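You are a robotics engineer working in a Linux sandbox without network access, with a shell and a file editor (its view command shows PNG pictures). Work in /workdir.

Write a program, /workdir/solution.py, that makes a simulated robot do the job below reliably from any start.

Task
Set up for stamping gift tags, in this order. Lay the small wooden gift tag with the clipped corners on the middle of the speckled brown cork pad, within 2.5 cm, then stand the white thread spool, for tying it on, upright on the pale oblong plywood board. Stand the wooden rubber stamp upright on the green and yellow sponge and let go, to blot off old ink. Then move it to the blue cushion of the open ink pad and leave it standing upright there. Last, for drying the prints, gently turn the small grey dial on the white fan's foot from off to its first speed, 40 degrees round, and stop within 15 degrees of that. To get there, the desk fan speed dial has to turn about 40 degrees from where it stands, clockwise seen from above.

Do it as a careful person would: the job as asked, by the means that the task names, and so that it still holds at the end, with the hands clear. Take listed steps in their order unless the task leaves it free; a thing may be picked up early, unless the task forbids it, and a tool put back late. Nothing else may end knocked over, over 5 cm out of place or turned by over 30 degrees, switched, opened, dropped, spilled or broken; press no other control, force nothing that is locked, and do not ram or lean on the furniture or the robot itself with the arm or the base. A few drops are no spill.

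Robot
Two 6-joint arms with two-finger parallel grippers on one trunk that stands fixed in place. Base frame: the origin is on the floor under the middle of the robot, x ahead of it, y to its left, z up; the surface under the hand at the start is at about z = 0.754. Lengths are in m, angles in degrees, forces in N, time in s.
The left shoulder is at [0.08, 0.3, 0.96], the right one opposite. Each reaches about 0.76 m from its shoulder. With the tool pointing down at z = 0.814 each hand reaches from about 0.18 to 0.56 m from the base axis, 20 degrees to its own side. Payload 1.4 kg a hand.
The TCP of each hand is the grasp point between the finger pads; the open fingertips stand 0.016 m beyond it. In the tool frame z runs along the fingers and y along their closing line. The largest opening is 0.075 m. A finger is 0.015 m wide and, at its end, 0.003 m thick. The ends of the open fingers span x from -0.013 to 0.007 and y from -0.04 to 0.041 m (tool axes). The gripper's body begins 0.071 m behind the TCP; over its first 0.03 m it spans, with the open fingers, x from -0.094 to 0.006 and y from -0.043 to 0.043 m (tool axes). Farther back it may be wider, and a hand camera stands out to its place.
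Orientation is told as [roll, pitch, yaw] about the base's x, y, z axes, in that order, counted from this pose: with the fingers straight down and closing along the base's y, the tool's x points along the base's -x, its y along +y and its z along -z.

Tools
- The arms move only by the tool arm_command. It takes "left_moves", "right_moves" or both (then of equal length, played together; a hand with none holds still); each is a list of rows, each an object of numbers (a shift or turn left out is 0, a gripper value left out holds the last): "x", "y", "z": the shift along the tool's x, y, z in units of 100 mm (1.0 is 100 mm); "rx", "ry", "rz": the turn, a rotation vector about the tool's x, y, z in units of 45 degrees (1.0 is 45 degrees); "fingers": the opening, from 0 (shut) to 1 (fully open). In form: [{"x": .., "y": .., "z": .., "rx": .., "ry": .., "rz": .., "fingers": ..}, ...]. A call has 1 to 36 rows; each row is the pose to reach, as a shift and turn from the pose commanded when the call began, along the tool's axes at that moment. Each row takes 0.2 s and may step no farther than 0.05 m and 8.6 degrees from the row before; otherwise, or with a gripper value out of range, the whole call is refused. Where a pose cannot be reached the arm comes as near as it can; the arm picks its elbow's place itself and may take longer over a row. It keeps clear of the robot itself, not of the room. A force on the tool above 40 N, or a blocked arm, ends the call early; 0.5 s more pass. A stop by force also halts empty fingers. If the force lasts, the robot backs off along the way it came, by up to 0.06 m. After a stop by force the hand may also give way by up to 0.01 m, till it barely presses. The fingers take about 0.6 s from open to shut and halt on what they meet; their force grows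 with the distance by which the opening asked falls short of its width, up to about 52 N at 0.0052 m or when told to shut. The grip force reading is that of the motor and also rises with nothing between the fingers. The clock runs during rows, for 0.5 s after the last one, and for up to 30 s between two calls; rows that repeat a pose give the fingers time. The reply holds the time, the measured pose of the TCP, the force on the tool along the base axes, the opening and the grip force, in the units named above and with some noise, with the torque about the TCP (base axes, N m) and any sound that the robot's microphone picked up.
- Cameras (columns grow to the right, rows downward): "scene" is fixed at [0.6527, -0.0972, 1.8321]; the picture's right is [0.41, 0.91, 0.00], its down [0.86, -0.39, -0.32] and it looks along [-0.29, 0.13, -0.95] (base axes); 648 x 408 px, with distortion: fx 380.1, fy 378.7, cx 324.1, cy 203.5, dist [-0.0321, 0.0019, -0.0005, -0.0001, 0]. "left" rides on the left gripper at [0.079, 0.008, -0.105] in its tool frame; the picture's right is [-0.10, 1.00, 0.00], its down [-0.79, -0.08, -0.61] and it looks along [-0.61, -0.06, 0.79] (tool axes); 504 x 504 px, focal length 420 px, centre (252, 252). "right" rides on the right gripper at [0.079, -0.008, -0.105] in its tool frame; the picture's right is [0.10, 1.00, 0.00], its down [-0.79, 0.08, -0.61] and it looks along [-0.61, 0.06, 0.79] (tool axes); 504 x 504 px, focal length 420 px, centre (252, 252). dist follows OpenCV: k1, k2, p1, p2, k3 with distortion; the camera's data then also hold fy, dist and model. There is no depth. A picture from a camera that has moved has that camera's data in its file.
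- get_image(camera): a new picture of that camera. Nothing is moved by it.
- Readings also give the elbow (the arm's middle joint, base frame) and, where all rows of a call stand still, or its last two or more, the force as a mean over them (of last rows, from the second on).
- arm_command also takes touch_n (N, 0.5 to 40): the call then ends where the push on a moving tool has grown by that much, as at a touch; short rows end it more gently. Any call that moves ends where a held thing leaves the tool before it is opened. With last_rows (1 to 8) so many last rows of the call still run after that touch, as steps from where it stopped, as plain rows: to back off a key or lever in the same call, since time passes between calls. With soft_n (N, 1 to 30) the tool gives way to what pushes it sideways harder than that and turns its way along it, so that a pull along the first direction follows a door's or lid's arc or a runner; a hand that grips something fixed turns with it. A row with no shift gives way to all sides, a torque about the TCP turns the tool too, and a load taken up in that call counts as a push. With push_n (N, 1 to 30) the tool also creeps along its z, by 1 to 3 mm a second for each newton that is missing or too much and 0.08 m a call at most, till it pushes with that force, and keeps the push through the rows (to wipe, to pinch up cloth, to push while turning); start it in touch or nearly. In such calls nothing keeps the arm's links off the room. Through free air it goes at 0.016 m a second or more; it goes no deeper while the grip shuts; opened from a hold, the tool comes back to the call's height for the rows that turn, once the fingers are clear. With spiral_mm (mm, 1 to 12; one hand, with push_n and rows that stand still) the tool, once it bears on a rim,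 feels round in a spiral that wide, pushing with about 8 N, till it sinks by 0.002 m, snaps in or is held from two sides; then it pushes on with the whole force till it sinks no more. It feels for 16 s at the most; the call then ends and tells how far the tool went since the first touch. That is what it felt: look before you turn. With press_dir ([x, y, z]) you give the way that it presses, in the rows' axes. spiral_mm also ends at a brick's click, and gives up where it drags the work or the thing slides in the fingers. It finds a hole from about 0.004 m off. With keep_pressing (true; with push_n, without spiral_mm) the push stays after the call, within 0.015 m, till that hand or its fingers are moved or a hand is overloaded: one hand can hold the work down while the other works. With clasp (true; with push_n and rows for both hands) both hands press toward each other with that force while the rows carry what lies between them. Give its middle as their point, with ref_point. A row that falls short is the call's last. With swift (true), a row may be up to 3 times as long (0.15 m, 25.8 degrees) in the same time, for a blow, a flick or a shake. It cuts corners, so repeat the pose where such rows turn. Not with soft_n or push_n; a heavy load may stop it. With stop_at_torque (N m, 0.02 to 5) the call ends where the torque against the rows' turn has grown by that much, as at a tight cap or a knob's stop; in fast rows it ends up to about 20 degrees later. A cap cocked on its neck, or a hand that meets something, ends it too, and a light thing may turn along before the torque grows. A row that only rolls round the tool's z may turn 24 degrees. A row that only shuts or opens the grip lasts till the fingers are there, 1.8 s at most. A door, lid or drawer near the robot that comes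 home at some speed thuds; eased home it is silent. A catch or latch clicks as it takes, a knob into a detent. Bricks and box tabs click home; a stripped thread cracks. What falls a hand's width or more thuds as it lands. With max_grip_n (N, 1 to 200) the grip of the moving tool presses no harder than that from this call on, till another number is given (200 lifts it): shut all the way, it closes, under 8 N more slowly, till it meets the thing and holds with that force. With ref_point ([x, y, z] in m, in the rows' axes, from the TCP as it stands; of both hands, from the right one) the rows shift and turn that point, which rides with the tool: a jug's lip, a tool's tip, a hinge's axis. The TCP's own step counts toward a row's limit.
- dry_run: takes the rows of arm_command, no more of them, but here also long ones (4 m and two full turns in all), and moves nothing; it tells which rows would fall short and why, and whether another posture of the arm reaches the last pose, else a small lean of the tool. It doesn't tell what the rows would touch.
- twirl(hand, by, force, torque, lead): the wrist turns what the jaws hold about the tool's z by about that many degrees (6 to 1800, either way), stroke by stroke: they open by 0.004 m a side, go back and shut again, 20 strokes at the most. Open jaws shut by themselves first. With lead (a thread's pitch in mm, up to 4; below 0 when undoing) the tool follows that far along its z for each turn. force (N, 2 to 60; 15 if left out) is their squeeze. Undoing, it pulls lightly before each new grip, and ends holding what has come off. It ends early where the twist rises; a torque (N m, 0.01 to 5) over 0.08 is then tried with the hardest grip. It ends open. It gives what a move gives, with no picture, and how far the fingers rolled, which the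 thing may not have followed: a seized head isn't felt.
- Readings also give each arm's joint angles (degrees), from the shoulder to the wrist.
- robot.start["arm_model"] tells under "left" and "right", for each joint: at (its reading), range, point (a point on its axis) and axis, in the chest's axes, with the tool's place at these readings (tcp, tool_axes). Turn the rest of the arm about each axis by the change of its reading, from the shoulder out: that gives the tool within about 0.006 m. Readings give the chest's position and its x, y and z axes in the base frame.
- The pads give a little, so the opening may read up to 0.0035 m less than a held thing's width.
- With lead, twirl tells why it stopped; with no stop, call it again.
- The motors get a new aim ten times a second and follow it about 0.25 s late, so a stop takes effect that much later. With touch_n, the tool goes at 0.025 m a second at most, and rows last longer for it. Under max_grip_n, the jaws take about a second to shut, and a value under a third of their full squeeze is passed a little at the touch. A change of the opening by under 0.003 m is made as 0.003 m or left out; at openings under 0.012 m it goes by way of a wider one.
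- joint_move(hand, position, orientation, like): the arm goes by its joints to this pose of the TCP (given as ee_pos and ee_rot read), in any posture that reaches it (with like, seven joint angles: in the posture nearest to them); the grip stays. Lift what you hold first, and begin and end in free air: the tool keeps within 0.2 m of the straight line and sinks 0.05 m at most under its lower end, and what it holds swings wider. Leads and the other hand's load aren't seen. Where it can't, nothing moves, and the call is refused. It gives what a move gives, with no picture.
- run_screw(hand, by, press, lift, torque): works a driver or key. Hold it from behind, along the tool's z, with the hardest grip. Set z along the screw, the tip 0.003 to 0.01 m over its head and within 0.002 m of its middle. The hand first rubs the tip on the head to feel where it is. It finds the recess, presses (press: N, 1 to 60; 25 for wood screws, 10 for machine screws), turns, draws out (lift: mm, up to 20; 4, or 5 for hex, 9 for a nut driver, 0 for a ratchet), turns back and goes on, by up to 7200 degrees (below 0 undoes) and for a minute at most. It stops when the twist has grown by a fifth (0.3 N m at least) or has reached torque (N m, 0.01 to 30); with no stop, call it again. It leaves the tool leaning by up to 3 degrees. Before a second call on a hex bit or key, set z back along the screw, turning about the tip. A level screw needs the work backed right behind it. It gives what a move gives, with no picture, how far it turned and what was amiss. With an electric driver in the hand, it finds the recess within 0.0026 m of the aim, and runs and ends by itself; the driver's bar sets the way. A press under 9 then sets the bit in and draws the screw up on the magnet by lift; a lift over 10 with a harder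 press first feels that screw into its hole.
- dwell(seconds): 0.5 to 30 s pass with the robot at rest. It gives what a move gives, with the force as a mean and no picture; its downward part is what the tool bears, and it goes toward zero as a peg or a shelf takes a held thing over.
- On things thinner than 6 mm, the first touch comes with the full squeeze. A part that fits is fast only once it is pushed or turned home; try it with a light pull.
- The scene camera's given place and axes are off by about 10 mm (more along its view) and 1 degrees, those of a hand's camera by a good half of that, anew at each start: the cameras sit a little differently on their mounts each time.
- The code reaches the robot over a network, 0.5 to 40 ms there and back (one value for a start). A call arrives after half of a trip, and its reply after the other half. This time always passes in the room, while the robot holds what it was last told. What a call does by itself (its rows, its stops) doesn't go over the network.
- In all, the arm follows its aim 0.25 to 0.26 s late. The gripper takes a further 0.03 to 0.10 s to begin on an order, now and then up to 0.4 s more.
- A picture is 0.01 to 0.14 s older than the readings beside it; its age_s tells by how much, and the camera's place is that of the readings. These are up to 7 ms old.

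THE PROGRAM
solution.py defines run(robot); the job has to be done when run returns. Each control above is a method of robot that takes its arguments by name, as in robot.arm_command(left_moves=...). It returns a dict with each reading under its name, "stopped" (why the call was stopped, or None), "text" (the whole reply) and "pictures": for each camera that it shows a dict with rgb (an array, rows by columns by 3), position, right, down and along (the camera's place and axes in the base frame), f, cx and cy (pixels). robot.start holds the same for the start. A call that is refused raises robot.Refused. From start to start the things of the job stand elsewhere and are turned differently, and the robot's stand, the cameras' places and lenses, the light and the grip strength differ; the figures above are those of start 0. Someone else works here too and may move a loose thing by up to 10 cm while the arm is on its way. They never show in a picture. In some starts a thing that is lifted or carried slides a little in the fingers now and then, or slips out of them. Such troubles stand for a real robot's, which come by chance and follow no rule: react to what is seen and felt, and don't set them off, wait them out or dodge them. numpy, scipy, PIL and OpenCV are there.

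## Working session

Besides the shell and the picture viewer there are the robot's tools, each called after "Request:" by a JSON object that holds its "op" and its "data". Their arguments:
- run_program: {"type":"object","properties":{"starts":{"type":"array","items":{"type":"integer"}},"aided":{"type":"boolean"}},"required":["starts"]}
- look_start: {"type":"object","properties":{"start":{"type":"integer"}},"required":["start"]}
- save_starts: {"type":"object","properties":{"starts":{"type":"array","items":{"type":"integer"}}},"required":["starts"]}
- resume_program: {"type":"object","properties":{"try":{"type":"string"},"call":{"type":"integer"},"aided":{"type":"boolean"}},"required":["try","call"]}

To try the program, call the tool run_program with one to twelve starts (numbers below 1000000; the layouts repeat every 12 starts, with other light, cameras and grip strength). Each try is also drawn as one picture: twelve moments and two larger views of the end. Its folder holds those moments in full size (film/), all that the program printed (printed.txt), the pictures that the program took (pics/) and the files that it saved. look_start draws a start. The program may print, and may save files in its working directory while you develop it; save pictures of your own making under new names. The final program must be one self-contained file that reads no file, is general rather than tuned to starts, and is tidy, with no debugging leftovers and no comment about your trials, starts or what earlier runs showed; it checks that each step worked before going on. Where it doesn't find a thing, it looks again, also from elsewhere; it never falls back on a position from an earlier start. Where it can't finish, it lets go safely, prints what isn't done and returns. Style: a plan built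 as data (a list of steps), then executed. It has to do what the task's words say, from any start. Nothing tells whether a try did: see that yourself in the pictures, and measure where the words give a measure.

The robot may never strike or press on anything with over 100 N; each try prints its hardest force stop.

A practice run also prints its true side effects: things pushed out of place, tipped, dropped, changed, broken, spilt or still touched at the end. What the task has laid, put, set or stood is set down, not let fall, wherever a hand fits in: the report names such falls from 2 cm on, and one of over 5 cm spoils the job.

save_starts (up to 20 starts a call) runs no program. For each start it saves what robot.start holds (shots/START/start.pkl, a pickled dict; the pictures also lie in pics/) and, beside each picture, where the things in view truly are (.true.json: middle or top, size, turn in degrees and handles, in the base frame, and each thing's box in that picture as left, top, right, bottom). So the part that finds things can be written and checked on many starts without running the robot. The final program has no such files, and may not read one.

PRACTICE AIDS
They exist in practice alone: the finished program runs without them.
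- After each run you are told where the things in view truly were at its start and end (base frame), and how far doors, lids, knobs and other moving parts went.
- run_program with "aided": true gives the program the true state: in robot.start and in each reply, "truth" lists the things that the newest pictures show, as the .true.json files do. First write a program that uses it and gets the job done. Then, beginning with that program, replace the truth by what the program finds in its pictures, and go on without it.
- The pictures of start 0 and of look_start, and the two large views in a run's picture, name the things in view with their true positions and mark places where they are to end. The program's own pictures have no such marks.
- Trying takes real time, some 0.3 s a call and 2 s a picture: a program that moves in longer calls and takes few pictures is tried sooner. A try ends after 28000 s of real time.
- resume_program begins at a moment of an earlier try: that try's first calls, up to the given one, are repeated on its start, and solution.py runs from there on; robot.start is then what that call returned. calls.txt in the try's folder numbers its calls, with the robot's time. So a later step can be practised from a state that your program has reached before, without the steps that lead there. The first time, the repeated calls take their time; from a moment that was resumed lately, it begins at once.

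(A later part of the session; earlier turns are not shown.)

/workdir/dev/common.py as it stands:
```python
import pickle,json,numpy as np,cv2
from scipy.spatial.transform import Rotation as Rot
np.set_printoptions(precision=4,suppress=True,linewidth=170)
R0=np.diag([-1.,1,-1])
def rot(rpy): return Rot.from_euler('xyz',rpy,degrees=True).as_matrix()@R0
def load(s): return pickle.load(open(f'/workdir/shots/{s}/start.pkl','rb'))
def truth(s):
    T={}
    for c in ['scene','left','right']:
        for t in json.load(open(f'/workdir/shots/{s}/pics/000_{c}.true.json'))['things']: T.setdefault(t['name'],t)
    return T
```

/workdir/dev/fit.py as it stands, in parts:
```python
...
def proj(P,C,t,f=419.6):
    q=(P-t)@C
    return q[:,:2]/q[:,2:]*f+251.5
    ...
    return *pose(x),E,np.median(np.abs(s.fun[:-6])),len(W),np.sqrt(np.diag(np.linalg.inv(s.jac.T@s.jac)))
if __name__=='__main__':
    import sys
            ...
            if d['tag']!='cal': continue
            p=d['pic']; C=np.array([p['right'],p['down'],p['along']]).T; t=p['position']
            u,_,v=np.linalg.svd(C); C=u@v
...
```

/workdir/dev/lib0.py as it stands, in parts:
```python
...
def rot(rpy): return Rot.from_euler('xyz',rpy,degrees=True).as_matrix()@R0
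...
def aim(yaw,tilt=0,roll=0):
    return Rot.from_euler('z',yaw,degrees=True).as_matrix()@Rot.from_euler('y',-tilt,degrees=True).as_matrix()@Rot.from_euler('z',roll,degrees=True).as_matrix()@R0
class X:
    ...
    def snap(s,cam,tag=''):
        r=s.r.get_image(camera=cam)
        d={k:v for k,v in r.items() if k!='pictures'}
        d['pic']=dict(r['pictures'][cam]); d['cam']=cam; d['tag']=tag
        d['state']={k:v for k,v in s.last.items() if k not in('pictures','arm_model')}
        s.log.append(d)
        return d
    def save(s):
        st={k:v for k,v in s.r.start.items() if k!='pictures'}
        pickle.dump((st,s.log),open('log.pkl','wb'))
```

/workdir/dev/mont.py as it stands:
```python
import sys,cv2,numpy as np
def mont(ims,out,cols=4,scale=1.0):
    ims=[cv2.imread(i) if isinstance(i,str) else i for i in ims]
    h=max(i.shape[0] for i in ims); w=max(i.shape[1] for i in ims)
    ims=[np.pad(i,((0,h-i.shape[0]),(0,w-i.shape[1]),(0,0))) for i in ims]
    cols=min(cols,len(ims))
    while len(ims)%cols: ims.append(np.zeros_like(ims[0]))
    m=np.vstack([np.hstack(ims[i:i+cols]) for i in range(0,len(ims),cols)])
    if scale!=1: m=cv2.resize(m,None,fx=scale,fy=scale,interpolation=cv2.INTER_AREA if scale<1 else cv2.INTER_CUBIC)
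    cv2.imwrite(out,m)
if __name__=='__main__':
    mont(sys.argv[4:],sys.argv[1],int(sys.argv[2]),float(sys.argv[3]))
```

View /workdir/v/a.png

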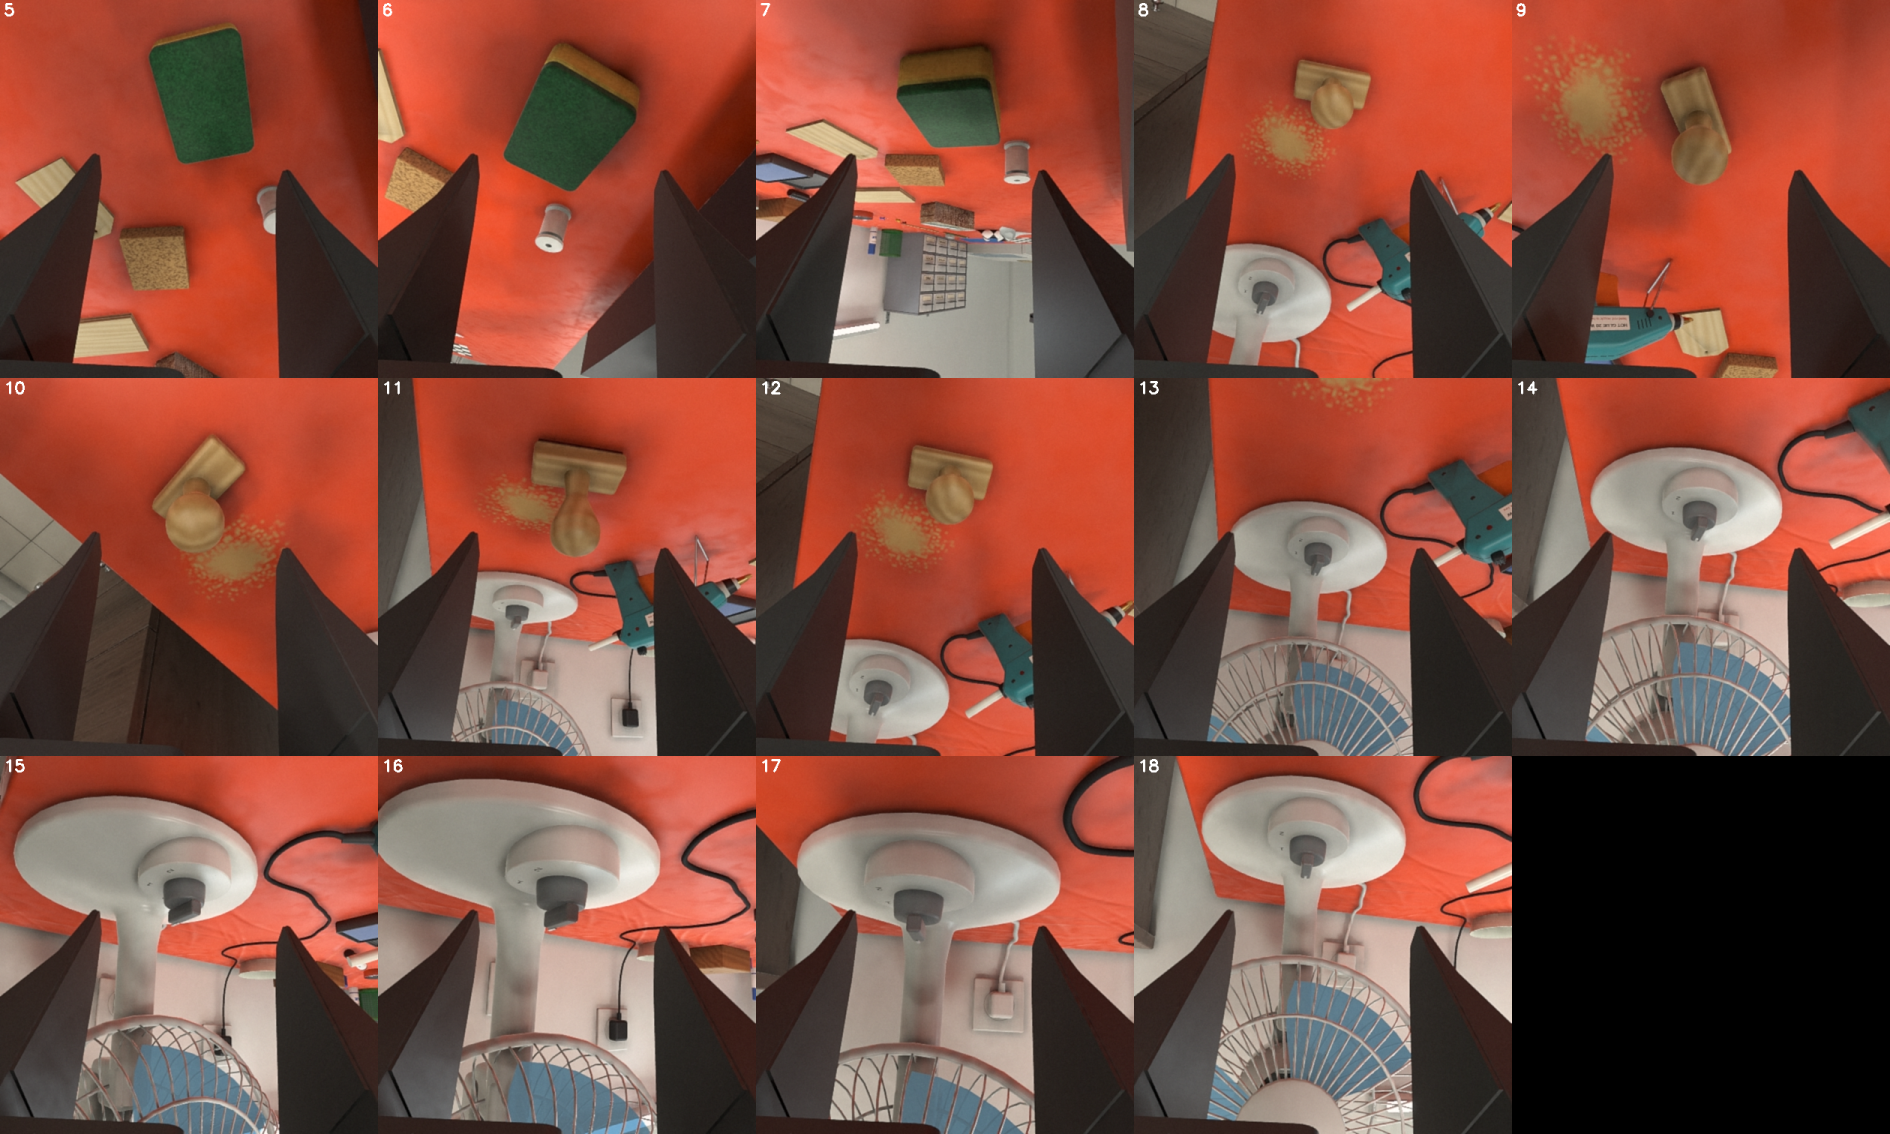

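View /workdir/v/b.png

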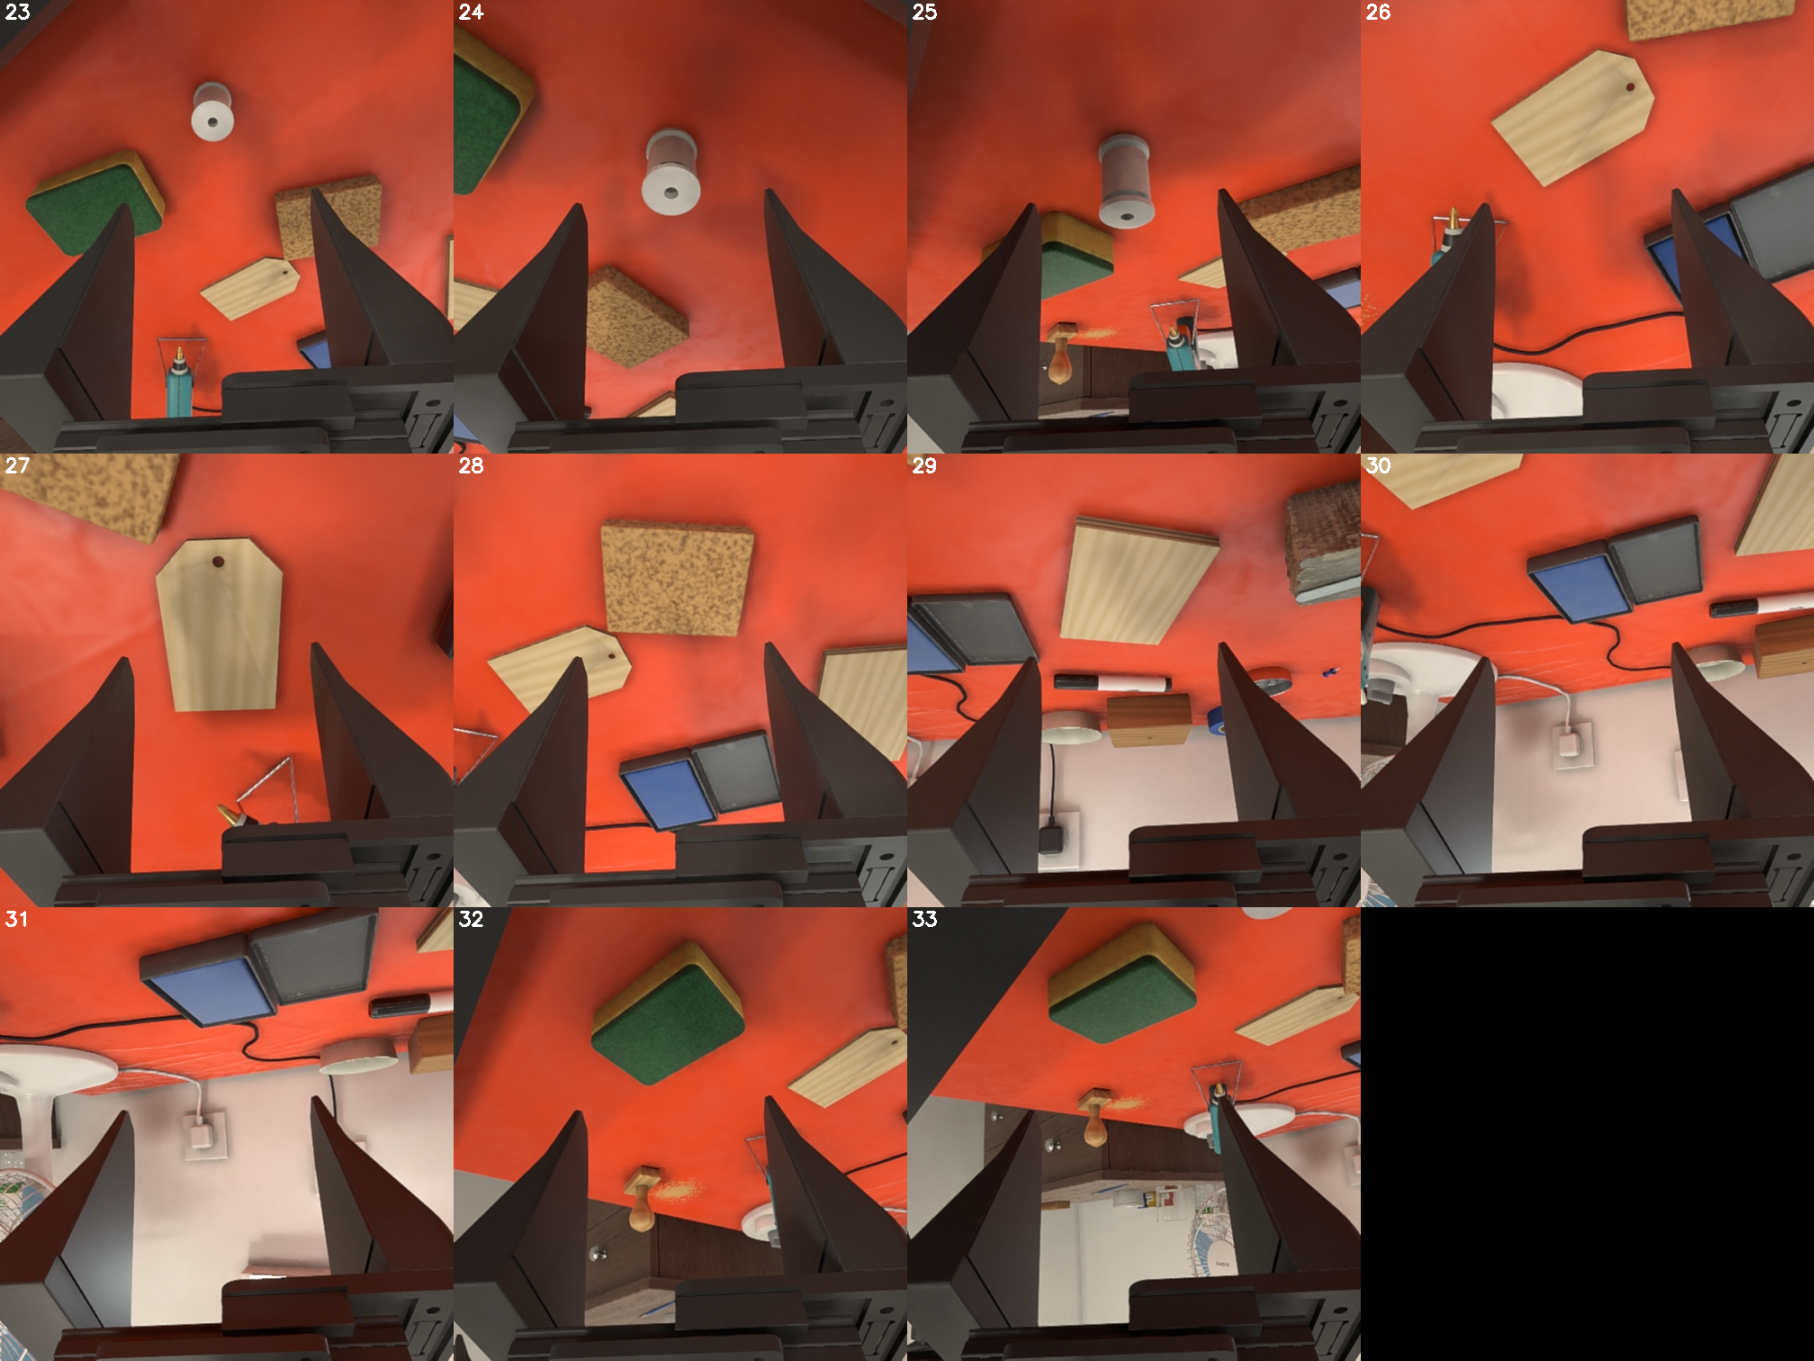

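```bash
cd /workdir; cat > dev/e4.py <<'E'
def run(robot):
    x=X(robot)
    def go(h,p,R,**k): x.go(h,p,R,**k); x.go(h,p,R,**k)
    go('left',[0.40,0.2,0.97],aim(-30,30)); go('left',[0.36,0.04,0.97],aim(-75,62))
    x.snap('left')
    go('right',[0.40,-0.25,0.92],aim(0,0)); x.snap('left')
    go('right',[0.40,-0.25,0.92],aim(90,0)); x.snap('left')
    go('right',[0.40,-0.25,0.92],aim(90,0),fingers=0.3,hold=4); x.snap('left')
    go('right',[0.40,-0.25,0.92],aim(-90,0),fingers=0.3); x.snap('left')
    go('right',[0.40,-0.25,0.92],aim(-90,0),fingers=1,hold=4); x.snap('left')
    go('right',[0.40,-0.25,0.92],aim(0,0))
    go('right',[0.50,-0.25,0.92],aim(10,60)); x.snap('left')
    go('left',[0.55,0.15,0.95],aim(-50,60)); x.snap('left')
    go('left',[0.63,0.13,0.92],aim(-80,62)); x.snap('left')
    go('right',[0.60,-0.195,0.83],aim(12,60)); x.snap('left'); x.snap('scene')
    go('left',[0.63,0.1,0.90],aim(-85,62)); x.snap('left')
    x.save()
E
cat dev/lib0.py dev/e4.py > solution.py
```

```text
(no output)
```

Request:
{"op": "run_program", "data": {"starts": [5], "aided": true}}

```text
start 5: the program ran to its end; ended at 39 s after 38 calls; force stops 0; side effects: gun is still touched; picture: runs/005_start5/film.png
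truly, at the start (base frame, m): plywood gift tag middle [0.431, 0.083, 0.762], turned -90.0 degrees; cork pad middle [0.43, 0.283, 0.769], turned -136.0 degrees; thread spool middle [0.337, 0.231, 0.781], turned 71.0 degrees; plywood base board middle [0.578, 0.261, 0.764], turned 112.0 degrees; rubber stamp middle [0.36, -0.231, 0.799], turned -174.0 degrees; sponge middle [0.296, 0.009, 0.776]; ink top [0.552, 0.057, 0.774], turned -2.0 degrees; desk fan speed dial middle [0.665, -0.23, 0.807], turned to 0.0 degrees (shut 0.0, open 120.0); ice-cream stick middle [0.519, 0.405, 0.806], turned -65.0 degrees; drawing pin middle [0.516, 0.44, 0.81], turned -70.0 degrees; rough wood block middle [0.512, 0.428, 0.782], turned -77.0 degrees; hot glue gun middle [0.515, -0.104, 0.81], turned 142.0 degrees; glue gun trigger middle [0.521, -0.108, 0.799], slid to -0.0 (shut 0.0, open 0.012); ink pad middle [0.553, 0.093, 0.768], turned -2.0 degrees; desk fan vanes middle [0.693, -0.23, 1.025], turned to 0.0 degrees (shut 0.0, open 180.0); desk fan middle [0.735, -0.23, 0.959], turned -90.0 degrees
truly, at the end (base frame, m): plywood gift tag middle [0.431, 0.083, 0.762], turned -90.0 degrees; cork pad middle [0.43, 0.283, 0.769], turned -136.0 degrees; thread spool middle [0.337, 0.231, 0.781], turned 71.0 degrees; plywood base board middle [0.578, 0.261, 0.764], turned 112.0 degrees; rubber stamp middle [0.36, -0.231, 0.799], turned -174.0 degrees; sponge middle [0.296, 0.009, 0.776]; ink top [0.552, 0.057, 0.774], turned -2.0 degrees; desk fan speed dial middle [0.665, -0.23, 0.807], turned to 0.0 degrees (shut 0.0, open 120.0); glue gun switch middle [0.537, -0.116, 0.862], slid to 0.0 (shut 0.0, open 0.008); hot glue gun middle [0.516, -0.102, 0.81], turned 144.0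 degrees; glue gun trigger middle [0.521, -0.106, 0.799], slid to -0.0 (shut 0.0, open 0.012); desk fan middle [0.735, -0.23, 0.959], turned -90.0 degrees; ink pad middle [0.553, 0.093, 0.768], turned -2.0 degrees; desk fan vanes middle [0.693, -0.23, 1.025], turned to 0.0 degrees (shut 0.0, open 180.0); marker pen middle [0.745, 0.24, 0.769], turned -104.0 degrees; glue gun cord middle [0.788, 0.012, 0.776]
truly, parts that move: desk fan speed dial turns from 0 (shut) to 120 (open) degrees: 0 at the start, 0 to 0 on the way, 0 at the end; glue gun trigger slides from 0 (shut) to 12 (open) mm: -0 at the start, -0 to -0 on the way, -0 at the end; desk fan vanes turns from 0 (shut) to 180 (open) degrees: 0 at the start, 0 to 0 on the way, 0 at the end; glue gun switch slides from 0 (shut) to 8 (open) mm: 0 at the start, 0 to 0 on the way, 0 at the end
```

```bash
cd /workdir/dev; python3 -c "
from common import *
from mont import mont
st,log=pickle.load(open('../runs/005_start5/log.pkl','rb'))
ims=[]
for i,d in enumerate(log):
    if d['cam']=='scene': continue
    ims.append(d['pic']['rgb'][::-1,::-1,::-1].copy()); ims[-1]=(255*(ims[-1]/255)**0.6).astype(np.uint8); cv2.putText(ims[-1],str(i),(5,20),0,0.7,(255,255,255),2)
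    print(i,d['state']['left_ee_pos'],d['state']['left_ee_rot'],d['state']['right_ee_pos'],d['state']['right_ee_rot'])
mont(ims,'../v/a.png',4,0.95)
"
```

```text
0 [0.36, 0.0382, 0.9702] [1.0, -62.3, -76.6] [0.3937, -0.3028, 0.8848] [-0.4, 0.8, 0.0]
1 [0.36, 0.0381, 0.9701] [0.9, -62.3, -76.6] [0.4003, -0.2505, 0.9212] [0.0, 0.0, -0.1]
2 [0.3599, 0.0381, 0.97] [0.9, -62.3, -76.5] [0.4007, -0.2488, 0.9196] [0.0, 0.0, 89.9]
3 [0.3598, 0.0381, 0.9699] [0.9, -62.3, -76.5] [0.3999, -0.2504, 0.9203] [-0.3, -0.1, 90.3]
4 [0.3598, 0.0381, 0.9698] [0.8, -62.3, -76.5] [0.4005, -0.248, 0.9198] [0.2, 0.1, 132.8]
5 [0.3597, 0.0381, 0.9698] [0.8, -62.3, -76.5] [0.4004, -0.2471, 0.9201] [0.2, 0.5, 133.2]
6 [0.3593, 0.038, 0.9697] [0.8, -62.3, -76.4] [0.4995, -0.2504, 0.916] [0.4, -59.7, 9.8]
7 [0.5492, 0.151, 0.9501] [0.3, -59.6, -50.2] [0.4994, -0.2507, 0.9158] [0.4, -59.7, 9.8]
8 [0.6293, 0.1288, 0.9211] [1.0, -62.5, -81.0] [0.4994, -0.2508, 0.9157] [0.4, -59.6, 9.8]
9 [0.6298, 0.1285, 0.9214] [1.2, -62.6, -81.2] [0.6023, -0.195, 0.8311] [-0.2, -60.8, 11.9]
11 [0.6274, 0.1269, 0.9136] [-0.6, -62.3, -79.9] [0.6023, -0.195, 0.8311] [-0.2, -60.8, 11.9]
```

View /workdir/v/a.png

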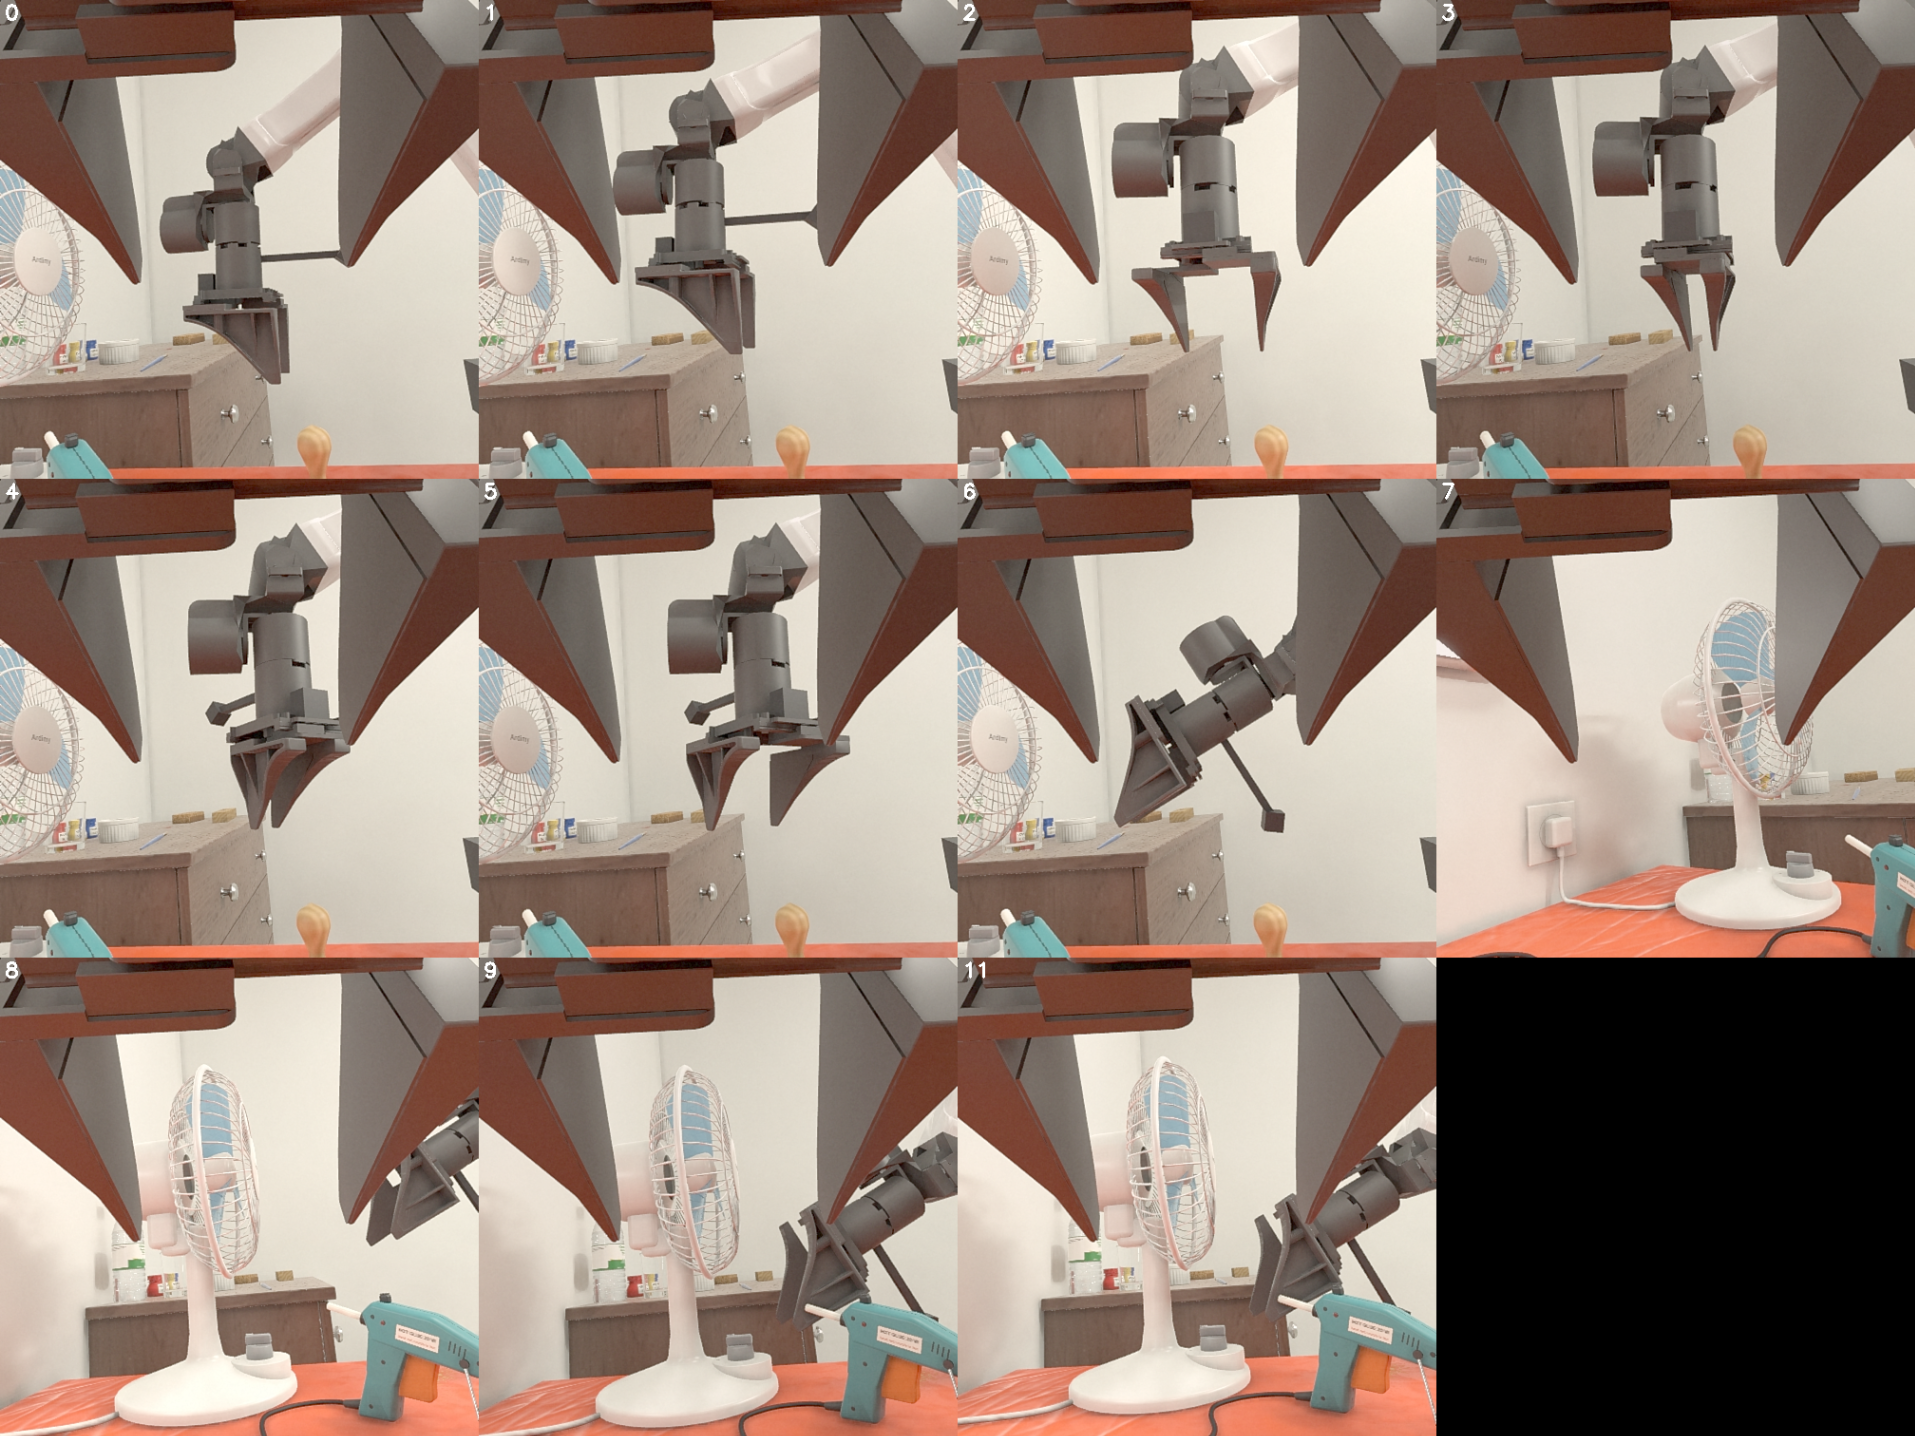

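```bash
cd /workdir/dev; cat > ortho.py <<'E'
from fit import *
from mont import mont
def cam(d):
    p=d['pic']; C=np.array([p['right'],p['down'],p['along']]).T; u,_,v=np.linalg.svd(C); return u@v,np.array(p['position'])
def ortho(d,o,ex,ey,xr,yr,s=0.0004,C=None,t=None,g=0.02,gam=0.6):
    if C is None: C,t=cam(d)
    xs=np.arange(xr[0],xr[1],s); ys=np.arange(yr[1],yr[0],-s)
    X,Y=np.meshgrid(xs,ys); P=o+X.reshape(-1,1)*ex+Y.reshape(-1,1)*ey
    uv=proj(P,C,t).astype(np.float32)
    im=cv2.remap(d['pic']['rgb'][...,::-1],uv[:,0].reshape(X.shape),uv[:,1].reshape(X.shape),cv2.INTER_CUBIC)
    im=(255*(im/255)**gam).astype(np.uint8); ov=im.copy()
    for x in np.arange(np.ceil(xr[0]/g)*g,xr[1],g):
        c=int((x-xr[0])/s); cv2.line(ov,(c,0),(c,9999),(255,0,0)); cv2.putText(im,f'{x*1000:.0f}',(c+1,12),0,0.4,(0,0,0))
    for y in np.arange(np.ceil(yr[0]/g)*g,yr[1],g):
        c=int((yr[1]-y)/s); cv2.line(ov,(0,c),(9999,c),(255,0,0)); cv2.putText(im,f'{y*1000:.0f}',(1,c-1),0,0.4,(0,0,0))
    return cv2.addWeighted(im,0.75,ov,0.25,0)
if __name__=='__main__':
    st,log=pickle.load(open('../runs/005_start5/log.pkl','rb'))
    ims=[]
    for i,(a,b,off) in ((6,(0,2,0.0)),(2,(1,2,-0.02))):
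        d=log[i]; R=rot(d['state']['right_ee_rot']); p=np.array(d['state']['right_ee_pos'])
        ims.append(ortho(d,p+off*R[:,1-a],R[:,a],-R[:,b],(-0.14,0.12),(-0.04,0.28)))
    ims.append(ortho(log[8],np.array([0,-0.23,0]),np.array([1.,0,0]),np.array([0,0,1.]),(0.55,0.81),(0.75,1.07)))
    mont(ims,'../v/a.png',3,1)
E
python3 ortho.py
```

```text
(no output)
```

View /workdir/v/a.png

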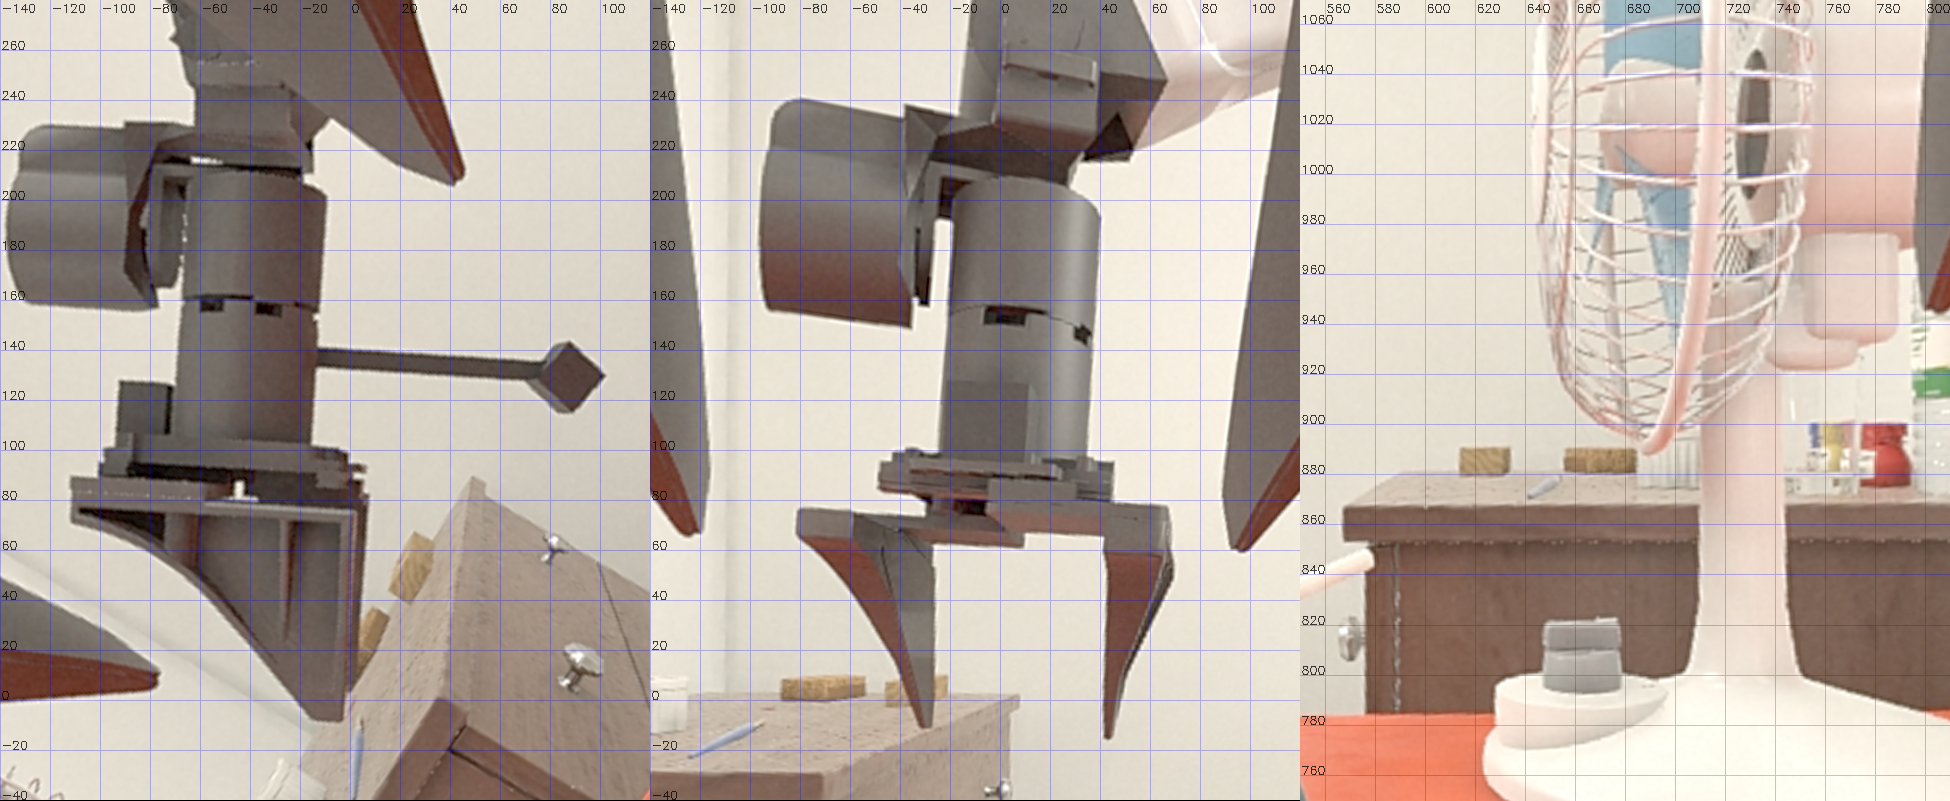

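Request:
{"op": "save_starts", "data": {"starts": [20,21,22,23,24,25,26,27,28,29,30,31,32,33,34,35,36,37,38,39]}}

```text
shots/20: start.pkl, pics/000_scene.true.json, pics/000_right.true.json, pics/000_left.true.json
shots/21: start.pkl, pics/000_scene.true.json, pics/000_right.true.json, pics/000_left.true.json
shots/22: start.pkl, pics/000_scene.true.json, pics/000_right.true.json, pics/000_left.true.json
shots/23: start.pkl, pics/000_scene.true.json, pics/000_right.true.json, pics/000_left.true.json
shots/24: start.pkl, pics/000_scene.true.json, pics/000_right.true.json, pics/000_left.true.json
shots/25: start.pkl, pics/000_scene.true.json, pics/000_right.true.json, pics/000_left.true.json
shots/26: start.pkl, pics/000_scene.true.json, pics/000_right.true.json, pics/000_left.true.json
shots/27: start.pkl, pics/000_scene.true.json, pics/000_right.true.json, pics/000_left.true.json
shots/28: start.pkl, pics/000_scene.true.json, pics/000_right.true.json, pics/000_left.true.json
shots/29: start.pkl, pics/000_scene.true.json, pics/000_right.true.json, pics/000_left.true.json
shots/30: start.pkl, pics/000_scene.true.json, pics/000_right.true.json, pics/000_left.true.json
shots/31: start.pkl, pics/000_scene.true.json, pics/000_right.true.json, pics/000_left.true.json
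shots/32: start.pkl, pics/000_scene.true.json, pics/000_right.true.json, pics/000_left.true.json
shots/33: start.pkl, pics/000_scene.true.json, pics/000_right.true.json, pics/000_left.true.json
shots/34: start.pkl, pics/000_scene.true.json, pics/000_right.true.json, pics/000_left.true.json
shots/35: start.pkl, pics/000_scene.true.json, pics/000_right.true.json, pics/000_left.true.json
shots/36: start.pkl, pics/000_scene.true.json, pics/000_right.true.json, pics/000_left.true.json
shots/37: start.pkl, pics/000_scene.true.json, pics/000_right.true.json, pics/000_left.true.json
shots/38: start.pkl, pics/000_scene.true.json, pics/000_right.true.json, pics/000_left.true.json
shots/39: start.pkl, pics/000_scene.true.json, pics/000_right.true.json, pics/000_left.true.json
```

Request:
{"op": "save_starts", "data": {"starts": [40,41,42,43,44,45,46,47,48,49,50,51,52,53,54,55,56,57,58,59]}}

```text
shots/40: start.pkl, pics/000_scene.true.json, pics/000_right.true.json, pics/000_left.true.json
shots/41: start.pkl, pics/000_scene.true.json, pics/000_right.true.json, pics/000_left.true.json
shots/42: start.pkl, pics/000_scene.true.json, pics/000_right.true.json, pics/000_left.true.json
shots/43: start.pkl, pics/000_scene.true.json, pics/000_right.true.json, pics/000_left.true.json
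shots/44: start.pkl, pics/000_scene.true.json, pics/000_right.true.json, pics/000_left.true.json
shots/45: start.pkl, pics/000_scene.true.json, pics/000_right.true.json, pics/000_left.true.json
shots/46: start.pkl, pics/000_scene.true.json, pics/000_right.true.json, pics/000_left.true.json
shots/47: start.pkl, pics/000_scene.true.json, pics/000_right.true.json, pics/000_left.true.json
shots/48: start.pkl, pics/000_scene.true.json, pics/000_right.true.json, pics/000_left.true.json
shots/49: start.pkl, pics/000_scene.true.json, pics/000_right.true.json, pics/000_left.true.json
shots/50: start.pkl, pics/000_scene.true.json, pics/000_right.true.json, pics/000_left.true.json
shots/51: start.pkl, pics/000_scene.true.json, pics/000_right.true.json, pics/000_left.true.json
shots/52: start.pkl, pics/000_scene.true.json, pics/000_right.true.json, pics/000_left.true.json
shots/53: start.pkl, pics/000_scene.true.json, pics/000_right.true.json, pics/000_left.true.json
shots/54: start.pkl, pics/000_scene.true.json, pics/000_right.true.json, pics/000_left.true.json
shots/55: start.pkl, pics/000_scene.true.json, pics/000_right.true.json, pics/000_left.true.json
shots/56: start.pkl, pics/000_scene.true.json, pics/000_right.true.json, pics/000_left.true.json
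shots/57: start.pkl, pics/000_scene.true.json, pics/000_right.true.json, pics/000_left.true.json
shots/58: start.pkl, pics/000_scene.true.json, pics/000_right.true.json, pics/000_left.true.json
shots/59: start.pkl, pics/000_scene.true.json, pics/000_right.true.json, pics/000_left.true.json
```

```bash
cd /workdir/dev; cat > col.py <<'E'
from common import *
import collections
from mont import mont
S=collections.defaultdict(list); bright=[]
for s in range(60):
    d=load(s); rgb=d['pictures']['scene']['rgb']
    a=rgb.astype(float); tb=(a[...,1]<0.5*a[...,0])&(a[...,0]>120)
    T=np.median(a[tb],0); S['table'].append(T)
    for t in json.load(open(f'../shots/{s}/pics/000_scene.true.json'))['things']:
        if 'box' not in t or t['name'] not in('plywood gift tag','cork pad','thread spool','plywood base board','rubber stamp','sponge','ink pad'): continue
        l,u,r,b=t['box']; c=a[max(u,0):b,max(l,0):r].reshape(-1,3)
        if t['name']=='ink pad': m=c[:,2]>1.4*c[:,0]+10
        elif t['name']=='sponge': m=c[:,1]>1.2*c[:,0]
        else: m=(c[:,1]>0.66*c[:,0])&(c[:,0]>110)
        if m.mean()>0.15: S[t['name']].append(np.median(c[m],0))
    h=[d['pictures'][k]['rgb'].astype(float) for k in('left','right')]
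    for x in h:
        tb=(x[...,1]<0.5*x[...,0])&(x[...,0]>120); S['table hand'].append(np.median(x[tb],0))
    bright.append((T[0],T[2]/T[0],s))
for k,v in S.items():
    v=np.array(v); f=np.c_[v[:,0],v[:,1],v[:,2],v[:,1]/v[:,0],v[:,2]/v[:,0],v[:,2]/v[:,1]]
    print(k,len(v),'\n',np.percentile(f,[0,50,100],axis=0).round(2))
b=sorted(bright); c=sorted(bright,key=lambda x:x[1]); pick=[b[0][2],b[1][2],b[-1][2],c[0][2],c[-1][2],c[-2][2]]; print(pick)
mont([f'../shots/{s}/pics/000_scene.png' for s in pick],'../v/a.png',3,1)
E
python3 col.py
```

```text
table 60 
 [[181.    71.    44.     0.36   0.21   0.59]
 [220.    85.5   58.     0.4    0.27   0.68]
 [253.   107.    80.     0.43   0.33   0.77]]
plywood gift tag 60 
 [[160.   135.    98.     0.82   0.58   0.72]
 [203.   177.5  137.5    0.9    0.69   0.77]
 [248.   224.   181.     0.96   0.79   0.82]]
cork pad 60 
 [[143.   106.    67.     0.74   0.47   0.62]
 [176.5  139.5   92.5    0.79   0.53   0.67]
 [214.   175.   128.     0.86   0.61   0.73]]
thread spool 60 
 [[161.   153.   140.     0.81   0.74   0.89]
 [217.   199.5  190.75   0.92   0.89   0.96]
 [255.   249.5  248.5    1.03   1.05   1.02]]
plywood base board 60 
 [[176.   151.   111.     0.84   0.61   0.72]
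 [215.   197.5  157.     0.92   0.73   0.79]
 [255.   241.   193.     1.     0.82   0.83]]
rubber stamp 60 
 [[123.    96.    64.     0.71   0.44   0.61]
 [161.75 127.    87.5    0.79   0.54   0.68]
 [232.   171.   118.     0.85   0.63   0.74]]
sponge 60 
 [[ 34.    59.    35.     1.56   0.89   0.56]
 [ 46.    82.    52.5    1.8    1.17   0.65]
 [ 72.   112.    75.     1.95   1.36   0.7 ]]
ink pad 60 
 [[ 40.    67.   116.     1.46   2.39   1.64]
 [ 51.    83.   146.5    1.63   2.86   1.75]
 [ 72.   117.   205.     1.77   3.19   1.85]]
table hand 120 
 [[167.    66.    40.     0.35   0.2    0.58]
 [211.5   83.    56.5    0.39   0.27   0.68]
 [255.   109.    80.     0.45   0.34   0.77]]
[9, 32, 14, 3, 49, 48]
```

View /workdir/v/a.png

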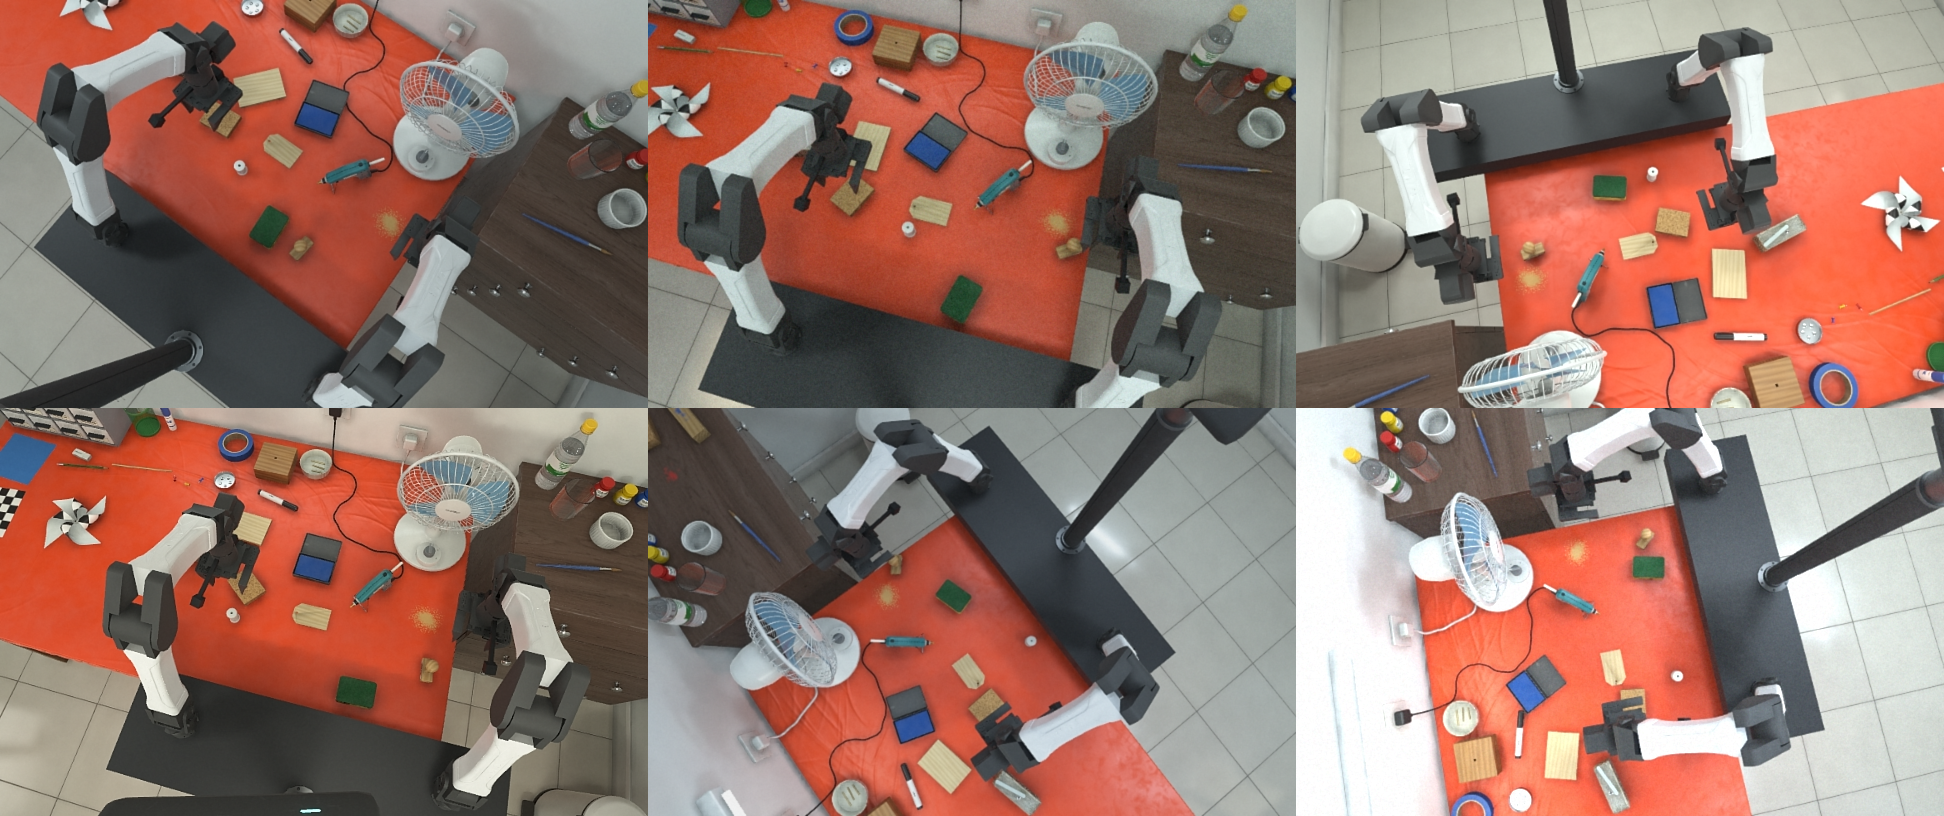

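```bash
cd /workdir/dev; ls . ../runs; cat > col2.py <<'E'
from common import *
import collections
S=collections.defaultdict(list)
for s in range(60):
    d=load(s); rgb=d['pictures']['scene']['rgb']
    a=rgb.astype(float); tb=(a[...,1]<0.5*a[...,0])&(a[...,0]>120)
    T=np.median(a[tb],0)
    for t in json.load(open(f'../shots/{s}/pics/000_scene.true.json'))['things']:
        if 'box' not in t or t['name'] not in('plywood gift tag','cork pad','thread spool','plywood base board','rubber stamp'): continue
        l,u,r,b=t['box']; c=a[max(u,0):b,max(l,0):r].reshape(-1,3)
        m=(c[:,1]>0.66*c[:,0])&(c[:,0]>110)
        if m.mean()>0.15: S[t['name']].append(np.r_[np.median(c[m],0),T])
for k,v in S.items():
    v=np.array(v)
    for p in (0,0.5,1):
        n=v[:,:3]*(np.array([220,86,58])/v[:,3:])**p
        f=np.c_[n[:,0],n[:,1]/n[:,0],n[:,2]/n[:,0],n[:,2]/n[:,1]]
        print(k,p,f.mean(0).round(2),f.std(0).round(3))
E
python3 col2.py
```

```text
.:
bundle.py
cal1.pkl
cal5.pkl
cal7.pkl
col.py
common.py
e1.py
e2.py
e3.py
e4.py
fit.py
lib0.py
mont.py
ortho.py

../runs:
002_start1
003_start1
003_start5
003_start7
004_start10
004_start2
004_start8
005_start5
plywood gift tag 0 [200.89   0.89   0.69   0.77] [20.441  0.026  0.038  0.026]
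plywood gift tag 0.5 [201.63   0.89   0.68   0.76] [12.547  0.02   0.027  0.017]
plywood gift tag 1 [202.77   0.88   0.67   0.76] [7.344 0.029 0.044 0.027]
cork pad 0 [174.35   0.79   0.53   0.67] [18.244  0.023  0.03   0.023]
cork pad 0.5 [174.96   0.79   0.53   0.67] [11.101  0.018  0.021  0.016]
cork pad 1 [175.92   0.78   0.52   0.66] [5.764 0.026 0.034 0.024]
thread spool 0 [214.88   0.93   0.89   0.96] [23.166  0.049  0.061  0.028]
thread spool 0.5 [215.77   0.92   0.88   0.95] [16.818  0.05   0.058  0.02 ]
thread spool 1 [217.08   0.92   0.87   0.95] [14.385  0.058  0.078  0.036]
plywood base board 0 [216.1    0.92   0.72   0.78] [20.542  0.025  0.037  0.025]
plywood base board 0.5 [216.93   0.91   0.71   0.78] [11.707  0.021  0.032  0.02 ]
plywood base board 1 [218.2    0.91   0.7    0.77] [5.861 0.031 0.052 0.033]
rubber stamp 0 [164.58   0.79   0.54   0.68] [21.158  0.025  0.038  0.032]
rubber stamp 0.5 [165.19   0.78   0.53   0.68] [16.911  0.018  0.024  0.02 ]
rubber stamp 1 [166.13   0.78   0.52   0.67] [15.018  0.025  0.029  0.022]
```

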